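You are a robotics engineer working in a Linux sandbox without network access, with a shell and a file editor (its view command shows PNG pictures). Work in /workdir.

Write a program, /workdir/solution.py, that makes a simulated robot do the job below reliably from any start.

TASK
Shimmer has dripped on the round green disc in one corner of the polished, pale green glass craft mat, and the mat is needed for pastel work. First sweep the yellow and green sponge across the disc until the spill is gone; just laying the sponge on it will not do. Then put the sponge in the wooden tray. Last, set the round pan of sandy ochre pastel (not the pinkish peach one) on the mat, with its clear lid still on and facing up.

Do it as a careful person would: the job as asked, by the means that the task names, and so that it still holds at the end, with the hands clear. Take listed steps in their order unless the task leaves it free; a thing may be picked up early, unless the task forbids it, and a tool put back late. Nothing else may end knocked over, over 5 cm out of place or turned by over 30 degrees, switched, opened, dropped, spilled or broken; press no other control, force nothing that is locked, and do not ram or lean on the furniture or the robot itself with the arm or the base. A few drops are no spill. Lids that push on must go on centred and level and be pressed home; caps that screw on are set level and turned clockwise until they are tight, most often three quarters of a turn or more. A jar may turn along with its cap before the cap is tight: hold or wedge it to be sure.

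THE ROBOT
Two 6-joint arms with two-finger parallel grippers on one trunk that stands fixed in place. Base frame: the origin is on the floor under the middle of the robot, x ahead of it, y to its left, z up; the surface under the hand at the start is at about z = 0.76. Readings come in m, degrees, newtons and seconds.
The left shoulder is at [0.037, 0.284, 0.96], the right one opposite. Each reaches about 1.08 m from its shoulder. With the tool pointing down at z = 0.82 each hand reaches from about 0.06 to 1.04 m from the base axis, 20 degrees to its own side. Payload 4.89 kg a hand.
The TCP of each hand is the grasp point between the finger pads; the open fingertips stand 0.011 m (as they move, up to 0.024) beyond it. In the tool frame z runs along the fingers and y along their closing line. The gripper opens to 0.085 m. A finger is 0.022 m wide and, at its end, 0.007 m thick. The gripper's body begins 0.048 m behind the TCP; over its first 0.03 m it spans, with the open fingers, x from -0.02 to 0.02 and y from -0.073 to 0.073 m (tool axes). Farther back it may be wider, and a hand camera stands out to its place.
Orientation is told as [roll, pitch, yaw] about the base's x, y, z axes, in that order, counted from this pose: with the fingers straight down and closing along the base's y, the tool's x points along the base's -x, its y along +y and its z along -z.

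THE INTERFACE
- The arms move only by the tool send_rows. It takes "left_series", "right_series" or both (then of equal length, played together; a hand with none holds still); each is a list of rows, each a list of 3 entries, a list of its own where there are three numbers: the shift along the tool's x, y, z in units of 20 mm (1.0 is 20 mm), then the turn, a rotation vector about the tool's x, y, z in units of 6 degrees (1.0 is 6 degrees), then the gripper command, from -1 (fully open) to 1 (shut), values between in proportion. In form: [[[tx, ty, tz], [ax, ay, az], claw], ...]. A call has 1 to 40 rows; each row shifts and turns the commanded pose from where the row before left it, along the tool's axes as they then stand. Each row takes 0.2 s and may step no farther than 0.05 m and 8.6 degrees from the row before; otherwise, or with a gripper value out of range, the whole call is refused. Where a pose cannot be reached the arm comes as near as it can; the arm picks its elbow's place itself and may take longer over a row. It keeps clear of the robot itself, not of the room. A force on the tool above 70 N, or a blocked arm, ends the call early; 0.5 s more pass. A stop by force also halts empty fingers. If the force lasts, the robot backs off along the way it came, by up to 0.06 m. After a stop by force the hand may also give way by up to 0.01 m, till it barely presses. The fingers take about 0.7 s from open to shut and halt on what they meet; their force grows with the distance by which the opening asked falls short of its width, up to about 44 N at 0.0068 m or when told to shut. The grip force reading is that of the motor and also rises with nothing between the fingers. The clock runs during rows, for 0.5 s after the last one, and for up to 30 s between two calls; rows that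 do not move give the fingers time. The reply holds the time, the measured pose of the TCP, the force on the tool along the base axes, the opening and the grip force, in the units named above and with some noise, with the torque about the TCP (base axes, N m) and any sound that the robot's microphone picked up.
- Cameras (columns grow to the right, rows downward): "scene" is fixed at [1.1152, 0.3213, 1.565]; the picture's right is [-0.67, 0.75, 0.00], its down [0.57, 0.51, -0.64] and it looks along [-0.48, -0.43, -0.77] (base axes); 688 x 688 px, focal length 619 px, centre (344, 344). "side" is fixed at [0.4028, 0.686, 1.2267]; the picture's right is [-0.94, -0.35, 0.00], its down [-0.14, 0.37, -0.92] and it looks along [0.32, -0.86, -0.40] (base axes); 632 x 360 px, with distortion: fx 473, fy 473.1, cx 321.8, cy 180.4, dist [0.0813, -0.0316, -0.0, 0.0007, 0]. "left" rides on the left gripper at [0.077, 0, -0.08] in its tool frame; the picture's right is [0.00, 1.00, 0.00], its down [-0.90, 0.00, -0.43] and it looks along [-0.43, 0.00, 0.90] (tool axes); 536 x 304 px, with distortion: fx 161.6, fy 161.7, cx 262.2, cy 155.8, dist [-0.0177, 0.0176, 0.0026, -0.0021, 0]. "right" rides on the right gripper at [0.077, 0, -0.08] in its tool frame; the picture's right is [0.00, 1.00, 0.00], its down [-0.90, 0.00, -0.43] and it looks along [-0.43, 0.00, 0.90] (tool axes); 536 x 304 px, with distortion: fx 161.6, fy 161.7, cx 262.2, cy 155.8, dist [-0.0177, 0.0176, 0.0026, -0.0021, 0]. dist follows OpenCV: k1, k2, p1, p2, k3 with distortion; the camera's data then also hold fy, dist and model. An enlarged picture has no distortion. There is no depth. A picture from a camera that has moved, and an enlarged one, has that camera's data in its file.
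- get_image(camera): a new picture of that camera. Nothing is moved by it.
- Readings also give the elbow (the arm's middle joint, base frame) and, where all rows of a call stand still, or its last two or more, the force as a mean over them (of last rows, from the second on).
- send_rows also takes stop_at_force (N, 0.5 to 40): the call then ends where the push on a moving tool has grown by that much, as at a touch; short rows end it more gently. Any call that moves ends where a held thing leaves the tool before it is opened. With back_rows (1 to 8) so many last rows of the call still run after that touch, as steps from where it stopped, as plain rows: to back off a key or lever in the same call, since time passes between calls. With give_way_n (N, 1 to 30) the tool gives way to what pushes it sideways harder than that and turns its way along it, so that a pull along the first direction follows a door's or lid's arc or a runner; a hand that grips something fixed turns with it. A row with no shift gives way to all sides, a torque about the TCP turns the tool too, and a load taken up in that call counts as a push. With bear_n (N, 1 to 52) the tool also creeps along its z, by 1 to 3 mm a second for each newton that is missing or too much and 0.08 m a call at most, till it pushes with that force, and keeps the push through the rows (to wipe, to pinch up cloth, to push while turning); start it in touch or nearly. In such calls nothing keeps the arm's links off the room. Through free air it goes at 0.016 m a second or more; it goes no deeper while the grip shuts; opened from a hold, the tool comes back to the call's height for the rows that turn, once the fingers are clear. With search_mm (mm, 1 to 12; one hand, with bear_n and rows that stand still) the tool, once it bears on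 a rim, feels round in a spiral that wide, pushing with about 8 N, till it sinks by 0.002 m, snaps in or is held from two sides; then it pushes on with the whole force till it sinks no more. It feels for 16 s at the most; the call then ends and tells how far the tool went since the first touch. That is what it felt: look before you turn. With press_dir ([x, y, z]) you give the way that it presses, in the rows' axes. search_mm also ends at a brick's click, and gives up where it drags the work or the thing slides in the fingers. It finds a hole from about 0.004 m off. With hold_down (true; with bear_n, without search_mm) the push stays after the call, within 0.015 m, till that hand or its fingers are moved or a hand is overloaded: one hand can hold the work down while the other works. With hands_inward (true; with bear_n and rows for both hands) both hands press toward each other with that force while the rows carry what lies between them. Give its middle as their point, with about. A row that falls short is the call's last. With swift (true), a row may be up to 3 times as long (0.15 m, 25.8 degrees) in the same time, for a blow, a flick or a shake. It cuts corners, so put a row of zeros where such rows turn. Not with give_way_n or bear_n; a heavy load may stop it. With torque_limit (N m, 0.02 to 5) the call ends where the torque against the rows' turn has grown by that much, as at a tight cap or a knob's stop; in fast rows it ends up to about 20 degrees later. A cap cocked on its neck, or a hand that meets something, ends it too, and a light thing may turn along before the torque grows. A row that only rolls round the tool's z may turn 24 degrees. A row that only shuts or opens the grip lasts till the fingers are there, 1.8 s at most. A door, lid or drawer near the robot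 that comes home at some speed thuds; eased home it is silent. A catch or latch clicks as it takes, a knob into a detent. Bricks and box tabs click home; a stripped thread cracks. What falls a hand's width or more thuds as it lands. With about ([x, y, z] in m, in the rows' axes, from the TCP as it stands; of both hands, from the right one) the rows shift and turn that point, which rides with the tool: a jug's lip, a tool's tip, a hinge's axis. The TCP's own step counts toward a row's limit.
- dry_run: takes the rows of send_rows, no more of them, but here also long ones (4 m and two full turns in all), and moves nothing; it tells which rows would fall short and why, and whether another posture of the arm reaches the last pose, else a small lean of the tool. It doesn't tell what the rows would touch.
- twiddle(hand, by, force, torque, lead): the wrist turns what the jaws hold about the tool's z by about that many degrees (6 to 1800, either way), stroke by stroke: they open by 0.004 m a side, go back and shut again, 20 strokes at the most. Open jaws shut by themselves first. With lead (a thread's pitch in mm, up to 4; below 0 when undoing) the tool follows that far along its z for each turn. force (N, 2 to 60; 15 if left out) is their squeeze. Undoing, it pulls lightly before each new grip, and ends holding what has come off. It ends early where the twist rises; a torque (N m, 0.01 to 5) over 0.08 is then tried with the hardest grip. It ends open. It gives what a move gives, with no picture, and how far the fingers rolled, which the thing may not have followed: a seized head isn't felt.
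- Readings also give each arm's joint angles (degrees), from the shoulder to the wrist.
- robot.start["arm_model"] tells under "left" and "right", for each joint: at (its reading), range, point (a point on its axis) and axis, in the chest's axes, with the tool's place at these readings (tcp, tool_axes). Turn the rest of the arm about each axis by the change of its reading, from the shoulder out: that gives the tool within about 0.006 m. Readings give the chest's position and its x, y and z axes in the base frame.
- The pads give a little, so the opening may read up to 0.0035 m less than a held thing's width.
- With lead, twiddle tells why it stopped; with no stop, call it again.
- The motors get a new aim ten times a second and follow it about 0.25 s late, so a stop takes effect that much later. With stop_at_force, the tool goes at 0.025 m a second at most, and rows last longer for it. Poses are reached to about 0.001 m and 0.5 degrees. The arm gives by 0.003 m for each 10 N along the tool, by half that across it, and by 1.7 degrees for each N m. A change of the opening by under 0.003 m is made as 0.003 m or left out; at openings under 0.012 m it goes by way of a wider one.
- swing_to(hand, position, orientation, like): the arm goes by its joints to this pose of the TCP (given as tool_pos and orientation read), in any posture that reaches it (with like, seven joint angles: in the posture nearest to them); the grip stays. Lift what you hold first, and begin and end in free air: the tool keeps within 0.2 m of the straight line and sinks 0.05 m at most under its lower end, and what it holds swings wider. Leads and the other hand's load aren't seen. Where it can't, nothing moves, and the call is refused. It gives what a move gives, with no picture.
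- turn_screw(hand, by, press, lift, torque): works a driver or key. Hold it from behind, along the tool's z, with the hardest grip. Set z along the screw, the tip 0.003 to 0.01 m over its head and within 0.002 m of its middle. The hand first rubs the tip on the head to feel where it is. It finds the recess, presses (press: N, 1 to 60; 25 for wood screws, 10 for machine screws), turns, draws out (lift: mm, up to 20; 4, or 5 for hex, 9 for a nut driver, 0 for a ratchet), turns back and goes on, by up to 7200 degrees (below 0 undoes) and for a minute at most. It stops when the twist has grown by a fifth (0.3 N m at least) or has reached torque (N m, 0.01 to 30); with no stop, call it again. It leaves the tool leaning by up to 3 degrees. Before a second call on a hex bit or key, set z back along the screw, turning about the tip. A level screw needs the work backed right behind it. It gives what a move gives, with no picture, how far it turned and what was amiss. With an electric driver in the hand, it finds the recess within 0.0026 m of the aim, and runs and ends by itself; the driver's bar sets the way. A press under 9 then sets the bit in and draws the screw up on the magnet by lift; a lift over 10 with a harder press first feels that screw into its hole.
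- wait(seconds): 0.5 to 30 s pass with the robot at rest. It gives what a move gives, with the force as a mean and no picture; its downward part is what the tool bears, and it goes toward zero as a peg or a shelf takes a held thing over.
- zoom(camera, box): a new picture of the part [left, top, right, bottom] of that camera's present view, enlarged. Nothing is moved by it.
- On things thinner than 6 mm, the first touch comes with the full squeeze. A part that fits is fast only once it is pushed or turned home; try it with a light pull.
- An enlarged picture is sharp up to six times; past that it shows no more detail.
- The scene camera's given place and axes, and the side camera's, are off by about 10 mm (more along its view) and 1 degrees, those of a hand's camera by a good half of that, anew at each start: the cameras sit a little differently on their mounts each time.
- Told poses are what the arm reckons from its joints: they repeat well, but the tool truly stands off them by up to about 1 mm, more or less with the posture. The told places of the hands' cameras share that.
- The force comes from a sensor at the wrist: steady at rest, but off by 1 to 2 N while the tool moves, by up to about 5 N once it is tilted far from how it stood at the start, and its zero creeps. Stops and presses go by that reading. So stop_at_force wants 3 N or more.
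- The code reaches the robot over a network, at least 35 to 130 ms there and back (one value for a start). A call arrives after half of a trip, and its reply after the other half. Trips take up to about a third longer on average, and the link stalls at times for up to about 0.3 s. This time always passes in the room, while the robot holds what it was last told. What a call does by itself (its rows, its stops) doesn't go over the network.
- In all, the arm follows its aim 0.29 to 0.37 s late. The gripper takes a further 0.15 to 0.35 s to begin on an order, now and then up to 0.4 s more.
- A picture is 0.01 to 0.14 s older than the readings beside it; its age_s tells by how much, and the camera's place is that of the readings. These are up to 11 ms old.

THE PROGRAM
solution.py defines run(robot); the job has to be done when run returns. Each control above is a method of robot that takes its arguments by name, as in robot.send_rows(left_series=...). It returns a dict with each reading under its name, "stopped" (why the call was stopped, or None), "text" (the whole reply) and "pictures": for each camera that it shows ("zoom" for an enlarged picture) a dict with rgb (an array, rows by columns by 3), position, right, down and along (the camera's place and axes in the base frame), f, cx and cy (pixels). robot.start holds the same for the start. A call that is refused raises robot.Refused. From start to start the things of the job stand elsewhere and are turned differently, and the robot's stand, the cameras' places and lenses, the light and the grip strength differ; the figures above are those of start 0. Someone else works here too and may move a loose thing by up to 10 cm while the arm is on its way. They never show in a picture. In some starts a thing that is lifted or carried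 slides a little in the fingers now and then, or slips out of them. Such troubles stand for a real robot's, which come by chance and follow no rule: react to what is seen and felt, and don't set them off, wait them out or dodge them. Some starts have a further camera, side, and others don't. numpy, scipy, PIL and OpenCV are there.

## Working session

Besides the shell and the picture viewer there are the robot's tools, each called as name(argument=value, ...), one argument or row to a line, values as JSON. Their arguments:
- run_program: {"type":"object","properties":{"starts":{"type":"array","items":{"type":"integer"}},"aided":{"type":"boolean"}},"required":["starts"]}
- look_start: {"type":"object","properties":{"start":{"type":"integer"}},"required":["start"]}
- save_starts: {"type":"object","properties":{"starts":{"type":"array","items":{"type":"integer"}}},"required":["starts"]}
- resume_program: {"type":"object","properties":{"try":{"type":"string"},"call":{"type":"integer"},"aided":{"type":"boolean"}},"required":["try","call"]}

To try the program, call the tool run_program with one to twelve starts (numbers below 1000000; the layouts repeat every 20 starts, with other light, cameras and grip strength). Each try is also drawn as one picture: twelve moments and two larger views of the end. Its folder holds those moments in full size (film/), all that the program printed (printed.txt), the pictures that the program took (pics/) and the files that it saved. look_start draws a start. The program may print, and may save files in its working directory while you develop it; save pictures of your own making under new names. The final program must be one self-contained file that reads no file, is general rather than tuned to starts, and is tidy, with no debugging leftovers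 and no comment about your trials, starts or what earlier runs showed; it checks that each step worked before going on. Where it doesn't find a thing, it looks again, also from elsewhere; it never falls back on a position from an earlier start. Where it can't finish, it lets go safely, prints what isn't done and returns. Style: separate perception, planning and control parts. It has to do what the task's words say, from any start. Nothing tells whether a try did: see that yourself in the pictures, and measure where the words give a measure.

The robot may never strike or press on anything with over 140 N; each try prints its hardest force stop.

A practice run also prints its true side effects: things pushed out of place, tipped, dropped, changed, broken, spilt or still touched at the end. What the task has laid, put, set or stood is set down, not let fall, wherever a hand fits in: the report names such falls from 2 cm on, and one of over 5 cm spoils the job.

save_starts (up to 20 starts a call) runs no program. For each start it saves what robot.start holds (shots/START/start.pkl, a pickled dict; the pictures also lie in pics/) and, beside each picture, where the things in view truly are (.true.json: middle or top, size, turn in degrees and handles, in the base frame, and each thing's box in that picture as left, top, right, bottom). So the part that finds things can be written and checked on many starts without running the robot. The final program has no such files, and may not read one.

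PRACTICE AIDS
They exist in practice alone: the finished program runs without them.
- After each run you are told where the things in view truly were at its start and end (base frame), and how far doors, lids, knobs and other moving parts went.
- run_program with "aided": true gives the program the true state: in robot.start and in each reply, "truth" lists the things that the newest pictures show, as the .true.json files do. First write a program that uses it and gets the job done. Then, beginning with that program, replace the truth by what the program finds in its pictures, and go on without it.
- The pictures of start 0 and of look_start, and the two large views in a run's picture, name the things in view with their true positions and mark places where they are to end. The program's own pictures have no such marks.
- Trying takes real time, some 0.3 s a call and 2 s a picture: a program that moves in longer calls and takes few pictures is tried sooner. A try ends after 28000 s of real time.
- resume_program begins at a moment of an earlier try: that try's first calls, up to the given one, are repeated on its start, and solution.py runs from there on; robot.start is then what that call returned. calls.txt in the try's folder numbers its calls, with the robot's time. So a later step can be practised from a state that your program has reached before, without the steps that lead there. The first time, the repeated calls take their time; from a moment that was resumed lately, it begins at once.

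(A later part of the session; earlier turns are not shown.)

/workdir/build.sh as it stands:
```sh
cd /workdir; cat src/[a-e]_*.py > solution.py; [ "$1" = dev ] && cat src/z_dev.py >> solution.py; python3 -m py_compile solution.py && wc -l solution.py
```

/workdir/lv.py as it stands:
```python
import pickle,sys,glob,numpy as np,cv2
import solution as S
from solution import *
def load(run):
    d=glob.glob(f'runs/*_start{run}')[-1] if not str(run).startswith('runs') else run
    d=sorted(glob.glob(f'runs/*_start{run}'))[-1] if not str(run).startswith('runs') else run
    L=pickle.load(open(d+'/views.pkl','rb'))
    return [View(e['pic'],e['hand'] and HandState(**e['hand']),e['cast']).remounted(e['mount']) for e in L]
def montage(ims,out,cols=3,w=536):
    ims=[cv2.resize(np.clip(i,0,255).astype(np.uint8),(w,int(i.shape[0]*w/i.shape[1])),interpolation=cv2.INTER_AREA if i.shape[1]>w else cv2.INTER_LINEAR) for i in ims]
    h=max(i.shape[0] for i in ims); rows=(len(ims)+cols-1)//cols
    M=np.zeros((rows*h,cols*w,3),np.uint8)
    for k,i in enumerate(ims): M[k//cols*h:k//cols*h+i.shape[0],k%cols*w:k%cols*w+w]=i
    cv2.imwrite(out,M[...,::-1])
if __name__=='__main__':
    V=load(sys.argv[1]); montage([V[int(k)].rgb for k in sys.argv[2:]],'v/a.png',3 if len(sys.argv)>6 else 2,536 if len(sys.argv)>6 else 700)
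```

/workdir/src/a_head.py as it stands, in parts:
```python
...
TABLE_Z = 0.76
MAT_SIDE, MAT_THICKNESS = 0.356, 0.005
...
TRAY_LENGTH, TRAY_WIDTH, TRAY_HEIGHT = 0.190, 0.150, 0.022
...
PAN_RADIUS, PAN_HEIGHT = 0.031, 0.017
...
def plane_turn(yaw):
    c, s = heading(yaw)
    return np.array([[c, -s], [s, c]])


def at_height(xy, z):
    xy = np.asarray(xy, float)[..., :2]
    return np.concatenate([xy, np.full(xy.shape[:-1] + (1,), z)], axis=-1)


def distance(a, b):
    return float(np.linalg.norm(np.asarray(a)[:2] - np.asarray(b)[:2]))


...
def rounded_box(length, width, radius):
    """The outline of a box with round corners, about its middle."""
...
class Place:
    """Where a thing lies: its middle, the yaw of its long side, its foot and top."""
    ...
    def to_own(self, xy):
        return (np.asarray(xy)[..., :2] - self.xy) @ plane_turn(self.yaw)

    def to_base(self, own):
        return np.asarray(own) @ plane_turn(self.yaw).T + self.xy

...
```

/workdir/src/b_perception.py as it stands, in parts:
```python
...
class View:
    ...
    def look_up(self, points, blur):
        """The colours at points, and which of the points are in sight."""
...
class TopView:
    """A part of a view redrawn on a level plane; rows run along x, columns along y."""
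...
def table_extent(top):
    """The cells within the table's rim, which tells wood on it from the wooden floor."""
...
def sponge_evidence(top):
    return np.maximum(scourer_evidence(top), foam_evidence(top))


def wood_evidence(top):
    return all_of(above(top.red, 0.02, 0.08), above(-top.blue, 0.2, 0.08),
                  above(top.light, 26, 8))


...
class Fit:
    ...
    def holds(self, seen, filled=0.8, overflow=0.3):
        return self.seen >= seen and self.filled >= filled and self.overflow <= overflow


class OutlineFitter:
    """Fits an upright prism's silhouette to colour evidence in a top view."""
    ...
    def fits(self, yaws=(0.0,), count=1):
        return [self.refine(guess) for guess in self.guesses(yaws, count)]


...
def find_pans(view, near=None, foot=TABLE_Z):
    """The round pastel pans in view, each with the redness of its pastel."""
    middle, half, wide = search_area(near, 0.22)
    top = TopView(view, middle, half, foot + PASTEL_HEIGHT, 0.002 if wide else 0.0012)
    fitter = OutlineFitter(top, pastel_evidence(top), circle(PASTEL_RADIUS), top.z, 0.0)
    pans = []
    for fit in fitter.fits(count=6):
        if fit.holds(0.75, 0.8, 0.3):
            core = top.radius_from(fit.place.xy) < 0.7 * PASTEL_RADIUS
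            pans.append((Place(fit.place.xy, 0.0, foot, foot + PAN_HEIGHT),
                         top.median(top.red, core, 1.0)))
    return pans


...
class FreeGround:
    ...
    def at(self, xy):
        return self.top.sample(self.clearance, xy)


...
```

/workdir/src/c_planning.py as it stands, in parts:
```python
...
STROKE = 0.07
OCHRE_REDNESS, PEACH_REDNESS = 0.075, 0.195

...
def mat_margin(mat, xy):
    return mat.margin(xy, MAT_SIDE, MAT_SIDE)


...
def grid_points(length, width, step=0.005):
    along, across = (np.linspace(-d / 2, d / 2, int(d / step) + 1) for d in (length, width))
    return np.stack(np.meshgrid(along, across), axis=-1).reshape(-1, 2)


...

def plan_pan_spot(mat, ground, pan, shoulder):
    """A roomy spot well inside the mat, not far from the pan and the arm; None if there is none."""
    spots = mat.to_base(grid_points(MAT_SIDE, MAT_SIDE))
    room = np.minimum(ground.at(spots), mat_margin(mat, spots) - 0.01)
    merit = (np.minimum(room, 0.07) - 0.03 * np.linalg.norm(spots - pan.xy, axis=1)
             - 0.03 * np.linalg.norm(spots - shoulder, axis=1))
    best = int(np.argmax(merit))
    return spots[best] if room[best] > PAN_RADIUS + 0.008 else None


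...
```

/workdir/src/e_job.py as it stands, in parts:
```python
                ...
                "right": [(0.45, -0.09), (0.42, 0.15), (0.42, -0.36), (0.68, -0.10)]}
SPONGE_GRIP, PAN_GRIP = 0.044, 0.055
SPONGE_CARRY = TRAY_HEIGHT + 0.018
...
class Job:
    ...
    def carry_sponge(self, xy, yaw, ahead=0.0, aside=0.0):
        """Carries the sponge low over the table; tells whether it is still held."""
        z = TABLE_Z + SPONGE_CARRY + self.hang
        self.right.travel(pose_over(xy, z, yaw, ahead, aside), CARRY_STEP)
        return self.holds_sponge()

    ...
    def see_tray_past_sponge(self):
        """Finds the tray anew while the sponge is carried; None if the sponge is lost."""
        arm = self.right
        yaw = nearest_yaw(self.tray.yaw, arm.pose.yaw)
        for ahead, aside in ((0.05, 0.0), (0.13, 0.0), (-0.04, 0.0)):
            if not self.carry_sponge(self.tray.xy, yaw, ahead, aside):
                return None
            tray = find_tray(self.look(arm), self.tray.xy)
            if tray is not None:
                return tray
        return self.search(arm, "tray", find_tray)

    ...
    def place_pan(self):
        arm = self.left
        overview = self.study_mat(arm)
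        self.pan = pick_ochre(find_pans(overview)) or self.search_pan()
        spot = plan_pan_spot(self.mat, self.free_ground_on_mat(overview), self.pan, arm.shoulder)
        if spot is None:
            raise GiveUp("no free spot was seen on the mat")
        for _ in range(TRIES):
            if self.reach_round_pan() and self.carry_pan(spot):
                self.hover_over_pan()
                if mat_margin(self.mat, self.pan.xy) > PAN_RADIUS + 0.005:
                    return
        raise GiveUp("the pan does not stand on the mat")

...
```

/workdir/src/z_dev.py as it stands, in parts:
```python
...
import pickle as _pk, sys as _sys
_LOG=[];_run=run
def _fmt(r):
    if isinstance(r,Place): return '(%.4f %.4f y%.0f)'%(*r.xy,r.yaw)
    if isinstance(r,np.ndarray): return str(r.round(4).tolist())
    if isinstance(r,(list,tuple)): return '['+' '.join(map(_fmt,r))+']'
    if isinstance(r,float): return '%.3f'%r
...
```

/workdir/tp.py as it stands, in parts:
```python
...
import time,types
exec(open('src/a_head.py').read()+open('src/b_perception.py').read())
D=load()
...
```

View /workdir/v/a.png

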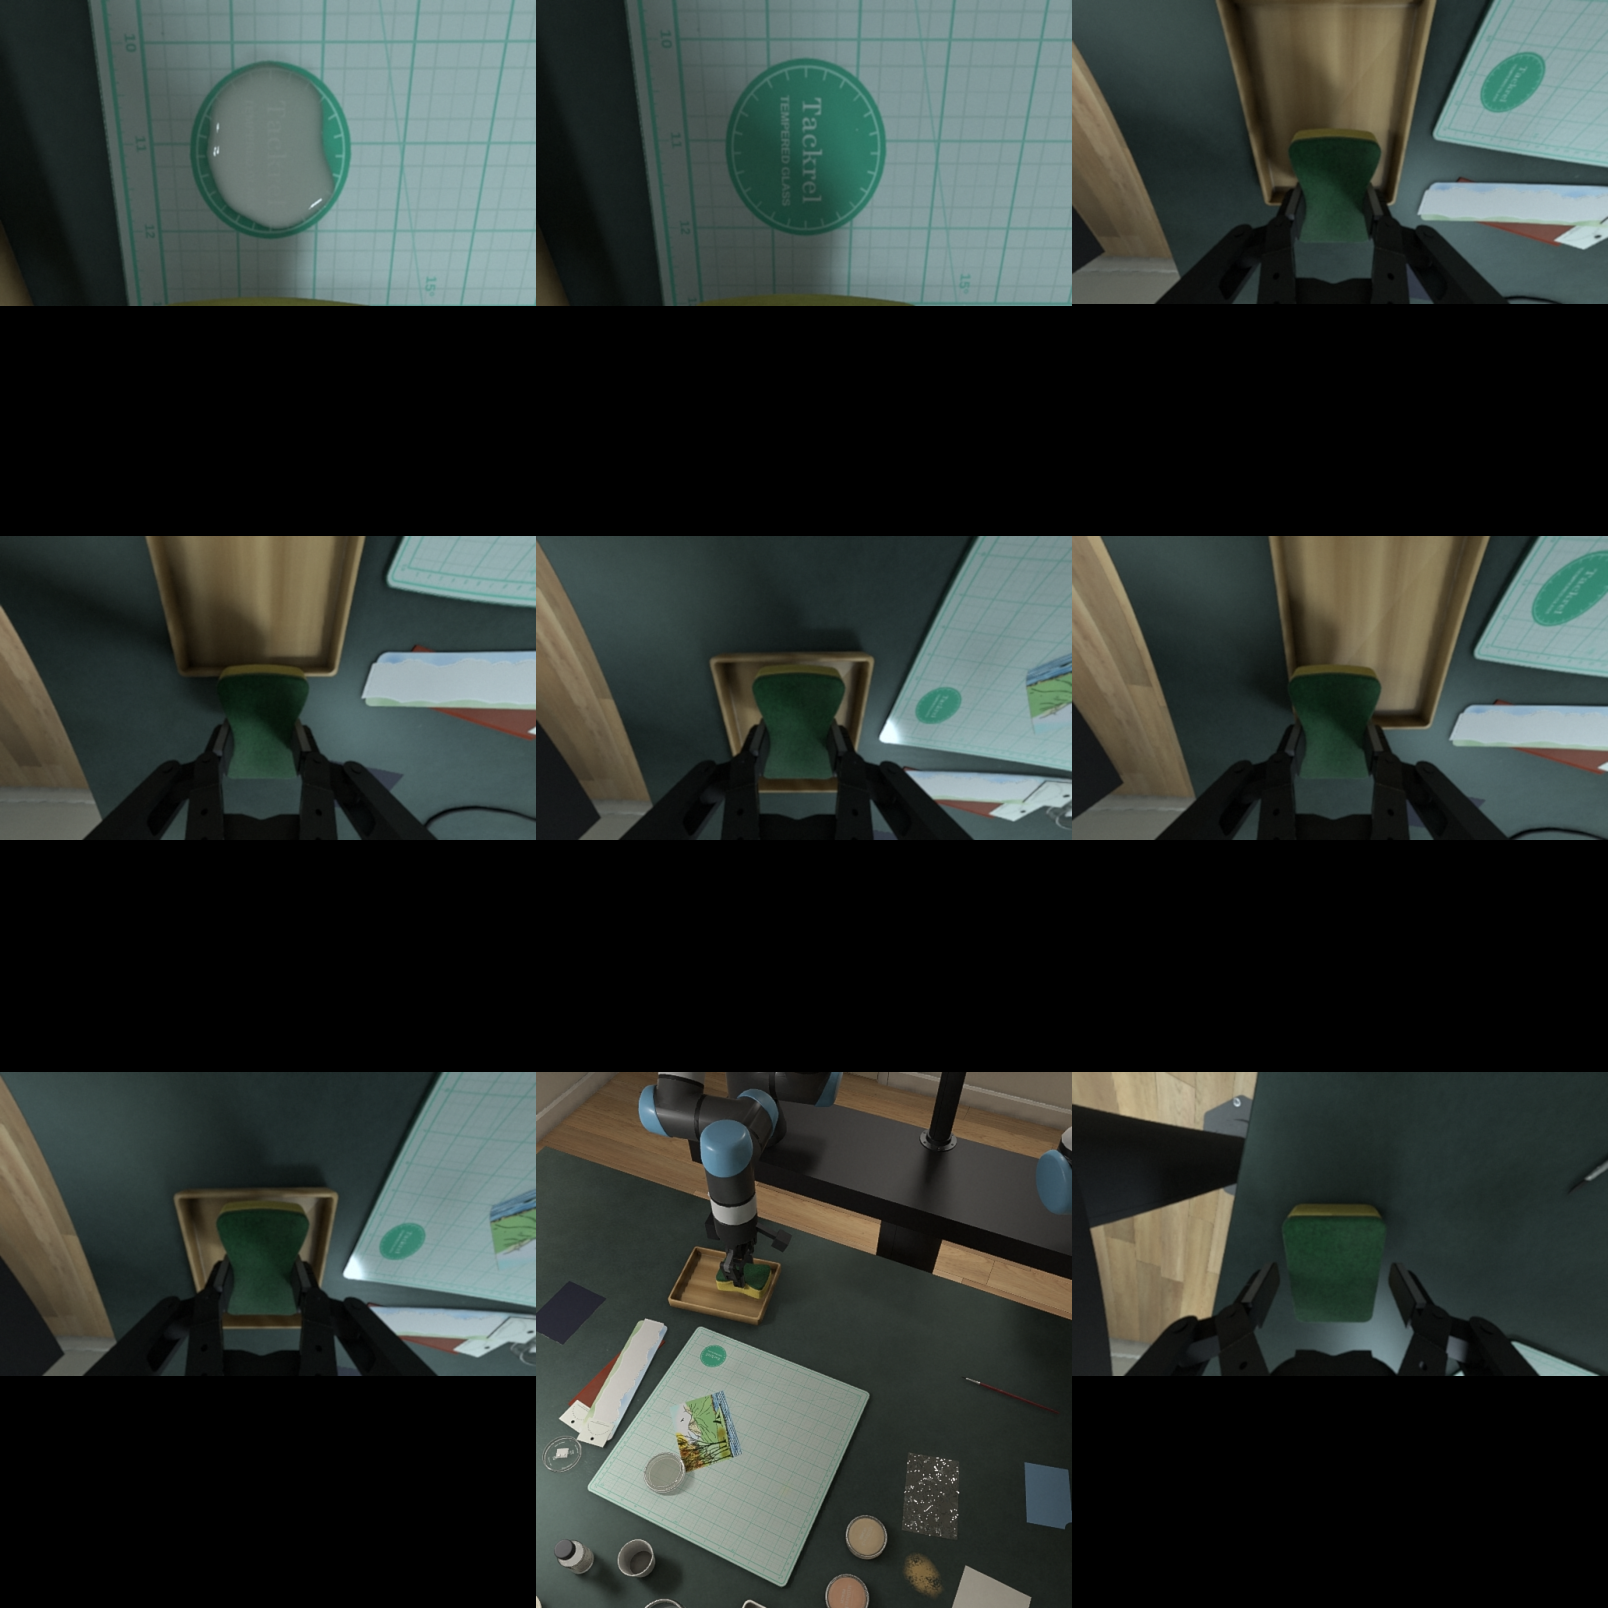

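```bash
cd /workdir && cat > t5.py <<'EOF'
from lv import *
V=load(31);ims=[]
for k in (12,13,14,17):
    view=V[k];near=np.array([0.509,-0.255])
    top = TopView(view, near,0.3, TABLE_Z + TRAY_HEIGHT / 2, 0.003)
    known = table_extent(top) & ~ndimage.binary_dilation(sponge_evidence(top) > 0, iterations=2)
    f = OutlineFitter(top, wood_evidence(top), rounded_box(TRAY_LENGTH, TRAY_WIDTH, 0.008),TABLE_Z, TRAY_HEIGHT, known)
    for fit in f.fits(np.arange(-90, 90, 10.0), 2): print(k,fit.place.xy.round(4),round(fit.place.yaw),round(fit.seen,2),round(fit.filled,2),round(fit.overflow,2))
    ims.append(np.dstack([127+127*f.evidence,255*top.seen*0.5,255*table_extent(top)*.7]))
montage(ims,'v/a.png',4,300)
EOF
python3 t5.py; for s in 30 32; do grep -v "^t.* \(survey\|study_mat\|let_go\)" runs/005_start$s/printed.txt | cut -c1-150 | sed -n 6,50p; done
```

```text
12 [ 0.5055 -0.2668] -82 0.44 0.98 0.0
12 [ 0.5002 -0.2325] -81 0.44 0.98 0.0
13 [ 0.5062 -0.2627] -81 0.39 0.96 0.0
17 [ 0.5047 -0.2581] -80 0.51 0.97 0.0
17 [ 0.5018 -0.243 ] -80 0.51 0.98 0.01
    find_disc [0.6116, -0.1001] view 4
Done: finding the things.
t17.9 r reach_round_sponge 11 [0.3351, 0.0705, 0.903] [0.1, -0.3, 75.8] F [0.7, -0.8, 0.9] op 0.0852 0.0  
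    find_sponge (0.3366 0.0427 y76) view 5
t19.1 r reach_round_sponge 2 [0.3364, 0.0423, 0.8275] [0.0, 0.3, 76.2] F [0.8, -0.4, -0.4] op 0.0852 0.0  
    find_sponge (0.3366 0.0416 y76) view 6
t21.8 r reach_round_sponge 9 [0.336, 0.0414, 0.7935] [-0.1, -0.1, 76.2] F [-1.1, -0.3, 0.5] op 0.0852 0.0 {'stop_at_force': 4.0} 
    find_sponge (0.3365 0.0417 y75) view 7
t24.4 r take_sponge 2 [0.3368, 0.042, 0.7954] [0.1, -0.1, 76.1] F [0.0, -1.0, 4.8] op 0.0456 6.5  
t26.3 r take_sponge 3 [0.3366, 0.0414, 0.8368] [0.0, -0.3, 76.1] F [0.0, -0.5, -1.0] op 0.046 4.9  
    plan_sweep (0.6114 -0.0801 y91) view 7
t29.5 r carry_sponge 10 [0.6106, -0.0169, 0.8388] [0.2, 0.3, 90.9] F [-0.3, -0.6, 0.1] op 0.0456 5.3  
    find_disc [0.611, -0.1004] view 8
    find_disc [0.611, -0.1006] view 9
    spill_share 0.800 view 9
    plan_sweep (0.6107 -0.0806 y91) view 9
t31.7 r carry_sponge 3 [0.6103, -0.0801, 0.8385] [0.0, -0.1, 90.5] F [-0.3, -0.6, 0.1] op 0.0416 7.6  
t33.3 r sweep 2 [0.6101, -0.0801, 0.8151] [0.0, -0.1, 90.5] F [0.4, -0.5, 0.5] op 0.046 3.7  
t35.0 r sweep 7 [0.6111, -0.0798, 0.8034] [-0.1, -0.1, 90.5] F [-0.4, -0.4, 1.7] op 0.0452 5.4 {'stop_at_force': 4.0} stopped in row 6 (right hand): t
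t40.5 r sweep 24 [0.6027, -0.1148, 0.7987] [-0.1, -0.4, 90.5] F [1.2, 3.2, 6.3] op 0.0456 6.7 {'bear_n': 6.0} 
t46.0 r sweep 24 [0.6108, -0.081, 0.7988] [-0.1, 0.1, 90.9] F [-0.1, 3.4, 4.8] op 0.0456 6.5 {'bear_n': 6.0} 
t47.2 r sweep 3 [0.6108, -0.082, 0.8355] [0.1, 0.3, 90.9] F [0.5, 0.4, -1.0] op 0.0448 5.2  
    plan_sweep (0.6107 -0.0806 y91) view 9
t48.5 r carry_sponge 3 [0.6096, -0.0172, 0.8383] [-0.1, 0.1, 90.4] F [0.3, -0.4, -0.1] op 0.0448 5.0  
    find_disc [0.6112, -0.1008] view 10
    find_disc [0.6111, -0.101] view 11
    spill_share 0.000 view 11
Done: wiping the spill off the disc.
t51.2 r carry_sponge 8 [0.3977, -0.1261, 0.8391] [0.1, -0.1, 71.4] F [0.4, -0.5, 0.2] op 0.0448 4.9  
    find_tray None view 12
t52.6 r carry_sponge 3 [0.4227, -0.0494, 0.8384] [0.1, 0.4, 71.4] F [0.9, -0.8, 0.3] op 0.0448 4.5  
    find_tray None view 13
t54.6 r carry_sponge 6 [0.3674, -0.2105, 0.8374] [0.1, -0.3, 70.9] F [0.5, -0.4, 0.0] op 0.0448 4.8  
    find_tray None view 14
    find_tray None view 15
    find_tray (0.3657 -0.1577 y70) view 16
t56.6 r carry_sponge 4 [0.383, -0.1112, 0.8387] [-0.2, 0.3, 69.8] F [1.0, -0.4, -0.2] op 0.0448 5.3  
    find_tray None view 17
t58.1 r carry_sponge 3 [0.4111, -0.0356, 0.8382] [-0.2, 0.1, 69.7] F [-0.4, -1.0, 0.2] op 0.0448 5.3  
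    find_tray None view 18
t60.1 r carry_sponge 6 [0.3508, -0.1953, 0.8379] [0.3, -0.8, 69.2] F [0.9, -0.1, 0.5] op 0.0448 4.2  
    find_tray None view 19
    find_tray None view 20
    find_tray (0.3657 -0.1594 y70) view 21
t61.7 r carry_sponge 2 [0.3663, -0.1589, 0.8376] [-0.3, 0.4, 70.5] F [0.2, -1.4, -0.4] op 0.0448 5.0  
    find_disc [0.6115, -0.1988] view 4
Done: finding the things.
t18.8 r reach_round_sponge 13 [0.3311, 0.2168, 0.901] [-0.1, 0.3, 76.0] F [-0.6, 0.0, -0.1] op 0.0853 0.1  
    find_sponge (0.3292 0.1802 y77) view 5
t20.1 r reach_round_sponge 2 [0.3299, 0.1795, 0.8268] [0.0, -0.1, 77.4] F [-0.1, -0.3, -0.1] op 0.0853 0.0  
    find_sponge (0.3292 0.1796 y77) view 6
t22.8 r reach_round_sponge 9 [0.3284, 0.181, 0.7952] [0.0, 0.0, 76.9] F [0.1, -0.2, 0.3] op 0.0853 0.0 {'stop_at_force': 4.0} 
    find_sponge (0.3290 0.1794 y78) view 7
t24.6 r take_sponge 2 [0.3297, 0.1806, 0.797] [0.0, -0.1, 76.9] F [0.2, -0.2, 4.3] op 0.0468 6.4  
t25.9 r take_sponge 3 [0.3291, 0.1799, 0.8377] [0.0, 0.0, 76.9] F [0.2, 0.4, -0.6] op 0.0461 4.6  
    plan_sweep (0.6115 -0.1788 y90) view 7
t29.4 r carry_sponge 14 [0.6105, -0.1164, 0.8399] [0.2, -0.1, 90.1] F [-0.2, 0.6, -0.5] op 0.0461 4.6  
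    find_disc [0.6113, -0.1998] view 8
    find_disc [0.6112, -0.2001] view 9
    spill_share 0.794 view 9
    plan_sweep (0.6111 -0.1801 y90) view 9
t31.1 r carry_sponge 3 [0.6108, -0.1797, 0.8403] [-0.3, 0.1, 90.0] F [-0.1, 0.5, 0.1] op 0.0461 4.5  
t32.2 r sweep 2 [0.6105, -0.1801, 0.8165] [-0.1, 0.1, 90.0] F [-0.3, -0.2, -0.1] op 0.0461 4.2  
t33.9 r sweep 7 [0.6109, -0.1797, 0.8045] [-0.1, 0.1, 90.0] F [-0.3, 0.0, 2.0] op 0.0463 5.4 {'stop_at_force': 4.0} stopped in row 6 (right hand): the
t39.4 r sweep 24 [0.603, -0.2143, 0.8002] [0.2, -0.5, 90.1] F [-0.1, 3.6, 5.8] op 0.0468 6.1 {'bear_n': 6.0} 
t44.9 r sweep 24 [0.6112, -0.1806, 0.7993] [0.0, 0.1, 90.4] F [-0.1, 3.7, 5.5] op 0.0468 6.4 {'bear_n': 6.0} 
t46.2 r sweep 3 [0.6113, -0.1819, 0.8378] [0.3, 0.5, 90.4] F [-0.4, 0.4, -0.6] op 0.0461 4.9  
    plan_sweep (0.6111 -0.1801 y90) view 9
t47.5 r carry_sponge 3 [0.6108, -0.1165, 0.8401] [0.0, 0.2, 90.4] F [-0.5, 0.9, -0.2] op 0.0461 4.6  
    find_disc [0.611, -0.1997] view 10
    find_disc [0.611, -0.2001] view 11
    spill_share 0.000 view 11
Done: wiping the spill off the disc.
t52.2 r carry_sponge 19 [0.3737, -0.3173, 0.8388] [0.5, 0.1, -49.5] F [-0.2, -0.1, -0.2] op 0.0461 4.3  
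    find_tray None view 12
t53.7 r carry_sponge 3 [0.4282, -0.3785, 0.84] [-0.1, 0.3, -48.8] F [-0.3, 0.2, 0.2] op 0.0461 4.6  
    find_tray None view 13
t55.7 r carry_sponge 6 [0.3155, -0.2503, 0.8391] [-0.2, -0.3, -48.8] F [-0.4, -0.2, -0.2] op 0.0461 4.8  
    find_tray None view 14
    find_tray None view 15
    find_tray (0.3558 -0.2758 y-47) view 16
t57.3 r carry_sponge 2 [0.356, -0.2761, 0.8403] [-0.1, 0.0, -47.6] F [-0.8, -0.1, -0.2] op 0.0461 4.5  
t60.3 r lay_sponge_in_tray 13 [0.3568, -0.2758, 0.8039] [0.4, 0.0, -47.6] F [-0.4, 0.2, 2.6] op 0.0463 5.5 {'stop_at_force': 4.0} stopped in row 12 (r
t65.1 r sponge_is_stowed 4 [0.383, -0.3052, 0.9499] [-0.1, -0.1, -47.6] F [-0.1, -0.5, -0.1] op 0.0853 0.0  
    find_tray (0.3478 -0.2757 y-48) view 17
    find_sponge (0.3557 -0.2735 y-47) view 17
t67.5 r stow_sponge 7 [0.46, -0.4602, 0.9995] [0.4, 0.2, -0.1] F [-0.5, 0.6, -0.2] op 0.0853 0.0  
Done: putting the sponge in the tray.
    find_mat (0.7362 -0.0709 y1) view 20
    calibrate [[-0.007, 0.0023, 0.0102, 0.0088, -0.0056, -0.0003] (0.7420 -0.0841 y-0)] view 20
```

View /workdir/v/a.png

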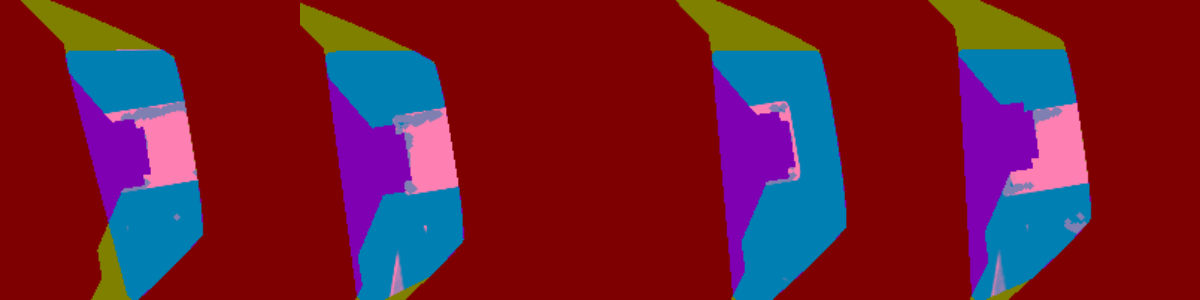

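```bash
cd /workdir && cat > t6.py <<'EOF'
from lv import *
V=load(31);view=V[12]
h=view.hand; yaw=-80.8
for aside in (0.10,0.12,0.14,0.16,0.18):
    out=[]
    for ahead in (-0.02,0,0.02,0.03,0.04,0.06):
        tray=Place(h.position[:2]-plane_turn(yaw)@[ahead,aside],yaw)
        p=at_height(tray.to_base(grid_points(TRAY_LENGTH+0.02,TRAY_WIDTH+0.02)),TABLE_Z+0.011)
        out.append(round(view.look_up(p[None],0.8)[1].mean(),2))
    print(aside,out)
EOF
python3 t6.py; python3 lv.py 31 34 36 37 38 40 30
```

```text
0.1 [np.float64(0.52), np.float64(0.61), np.float64(0.71), np.float64(0.73), np.float64(0.72), np.float64(0.69)]
0.12 [np.float64(0.59), np.float64(0.68), np.float64(0.76), np.float64(0.78), np.float64(0.76), np.float64(0.72)]
0.14 [np.float64(0.65), np.float64(0.73), np.float64(0.8), np.float64(0.81), np.float64(0.79), np.float64(0.74)]
0.16 [np.float64(0.69), np.float64(0.76), np.float64(0.82), np.float64(0.81), np.float64(0.78), np.float64(0.72)]
0.18 [np.float64(0.69), np.float64(0.75), np.float64(0.79), np.float64(0.77), np.float64(0.74), np.float64(0.67)]
```

View /workdir/v/a.png

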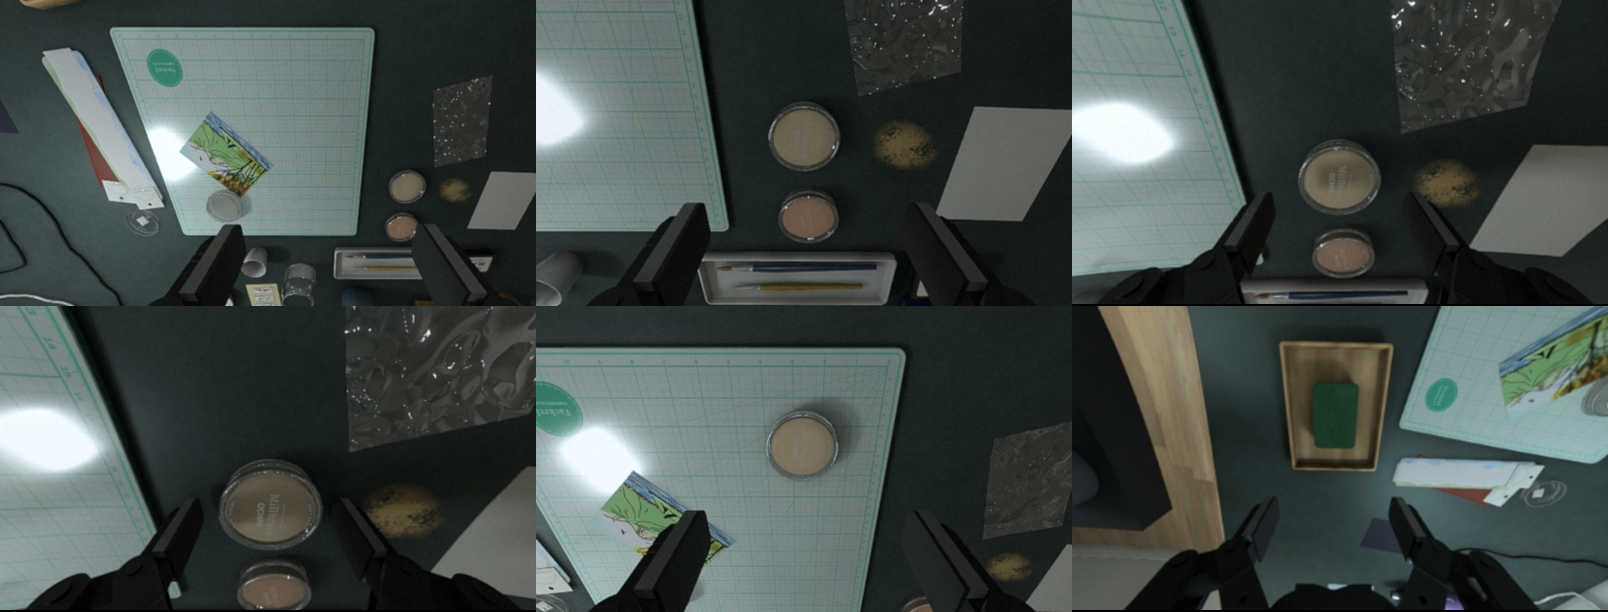

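```bash
cd /workdir && python3 - <<'EOF'
import re
def sub(f,a,b):
    s=open(f).read(); assert s.count(a)==1,(f,a,s.count(a)); open(f,'w').write(s.replace(a,b))
sub('src/b_perception.py','''        if fit.holds(0.75, 0.8, 0.3):
''','''        is_new = all(distance(fit.place.xy, pan.xy) > PAN_RADIUS for pan, _ in pans)
        if is_new and fit.holds(0.75, 0.8, 0.3):
''')
sub('src/c_planning.py','''def plan_pan_spot(mat, ground, pan, shoulder):
    """A roomy spot well inside the mat, not far from the pan and the arm; None if there is none."""
    spots = mat.to_base(grid_points(MAT_SIDE, MAT_SIDE))
    room = np.minimum(ground.at(spots), mat_margin(mat, spots) - 0.01)
    merit = (np.minimum(room, 0.07) - 0.03 * np.linalg.norm(spots - pan.xy, axis=1)
             - 0.03 * np.linalg.norm(spots - shoulder, axis=1))
''','''def plan_pan_spot(mat, ground, pan):
    """A roomy spot near the mat's middle, on the pan's side; None if there is none."""
    spots = mat.to_base(grid_points(MAT_SIDE, MAT_SIDE))
    room = np.minimum(ground.at(spots), mat_margin(mat, spots) - 0.01)
    merit = (np.minimum(room, 0.06) - 0.06 * np.linalg.norm(spots - mat.xy, axis=1)
             - 0.02 * np.linalg.norm(spots - pan.xy, axis=1))
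''')
sub('src/c_planning.py','0.075, 0.195','0.085, 0.205')
sub('src/e_job.py','self.pan, arm.shoulder)','self.pan)')
sub('src/e_job.py','''        for ahead, aside in ((0.05, 0.0), (0.13, 0.0), (-0.04, 0.0)):
            if not self.carry_sponge(self.tray.xy, yaw, ahead, aside):
''','''        side = np.sign(Place(self.tray.xy, yaw).to_own(self.mat.xy)[1])
        for ahead, aside in ((0.025, 0.14 * side), (0.11, 0.08 * side), (-0.06, 0.14 * side)):
            if not self.carry_sponge(self.tray.xy, yaw, ahead, aside):
''')
sub('src/e_job.py','0.044, 0.055','0.044, 0.050')
sub('src/z_dev.py','_LOG=[];_run=run','''_LOG=[];_run=run
import builtins as _b
def print(*a):
    with open('log.txt','a') as _f:_b.print(*a,file=_f)
    if str(a[0]).startswith('Not done'):_b.print(*a)''')
EOF
bash build.sh dev
```

```text
1198 solution.py
```

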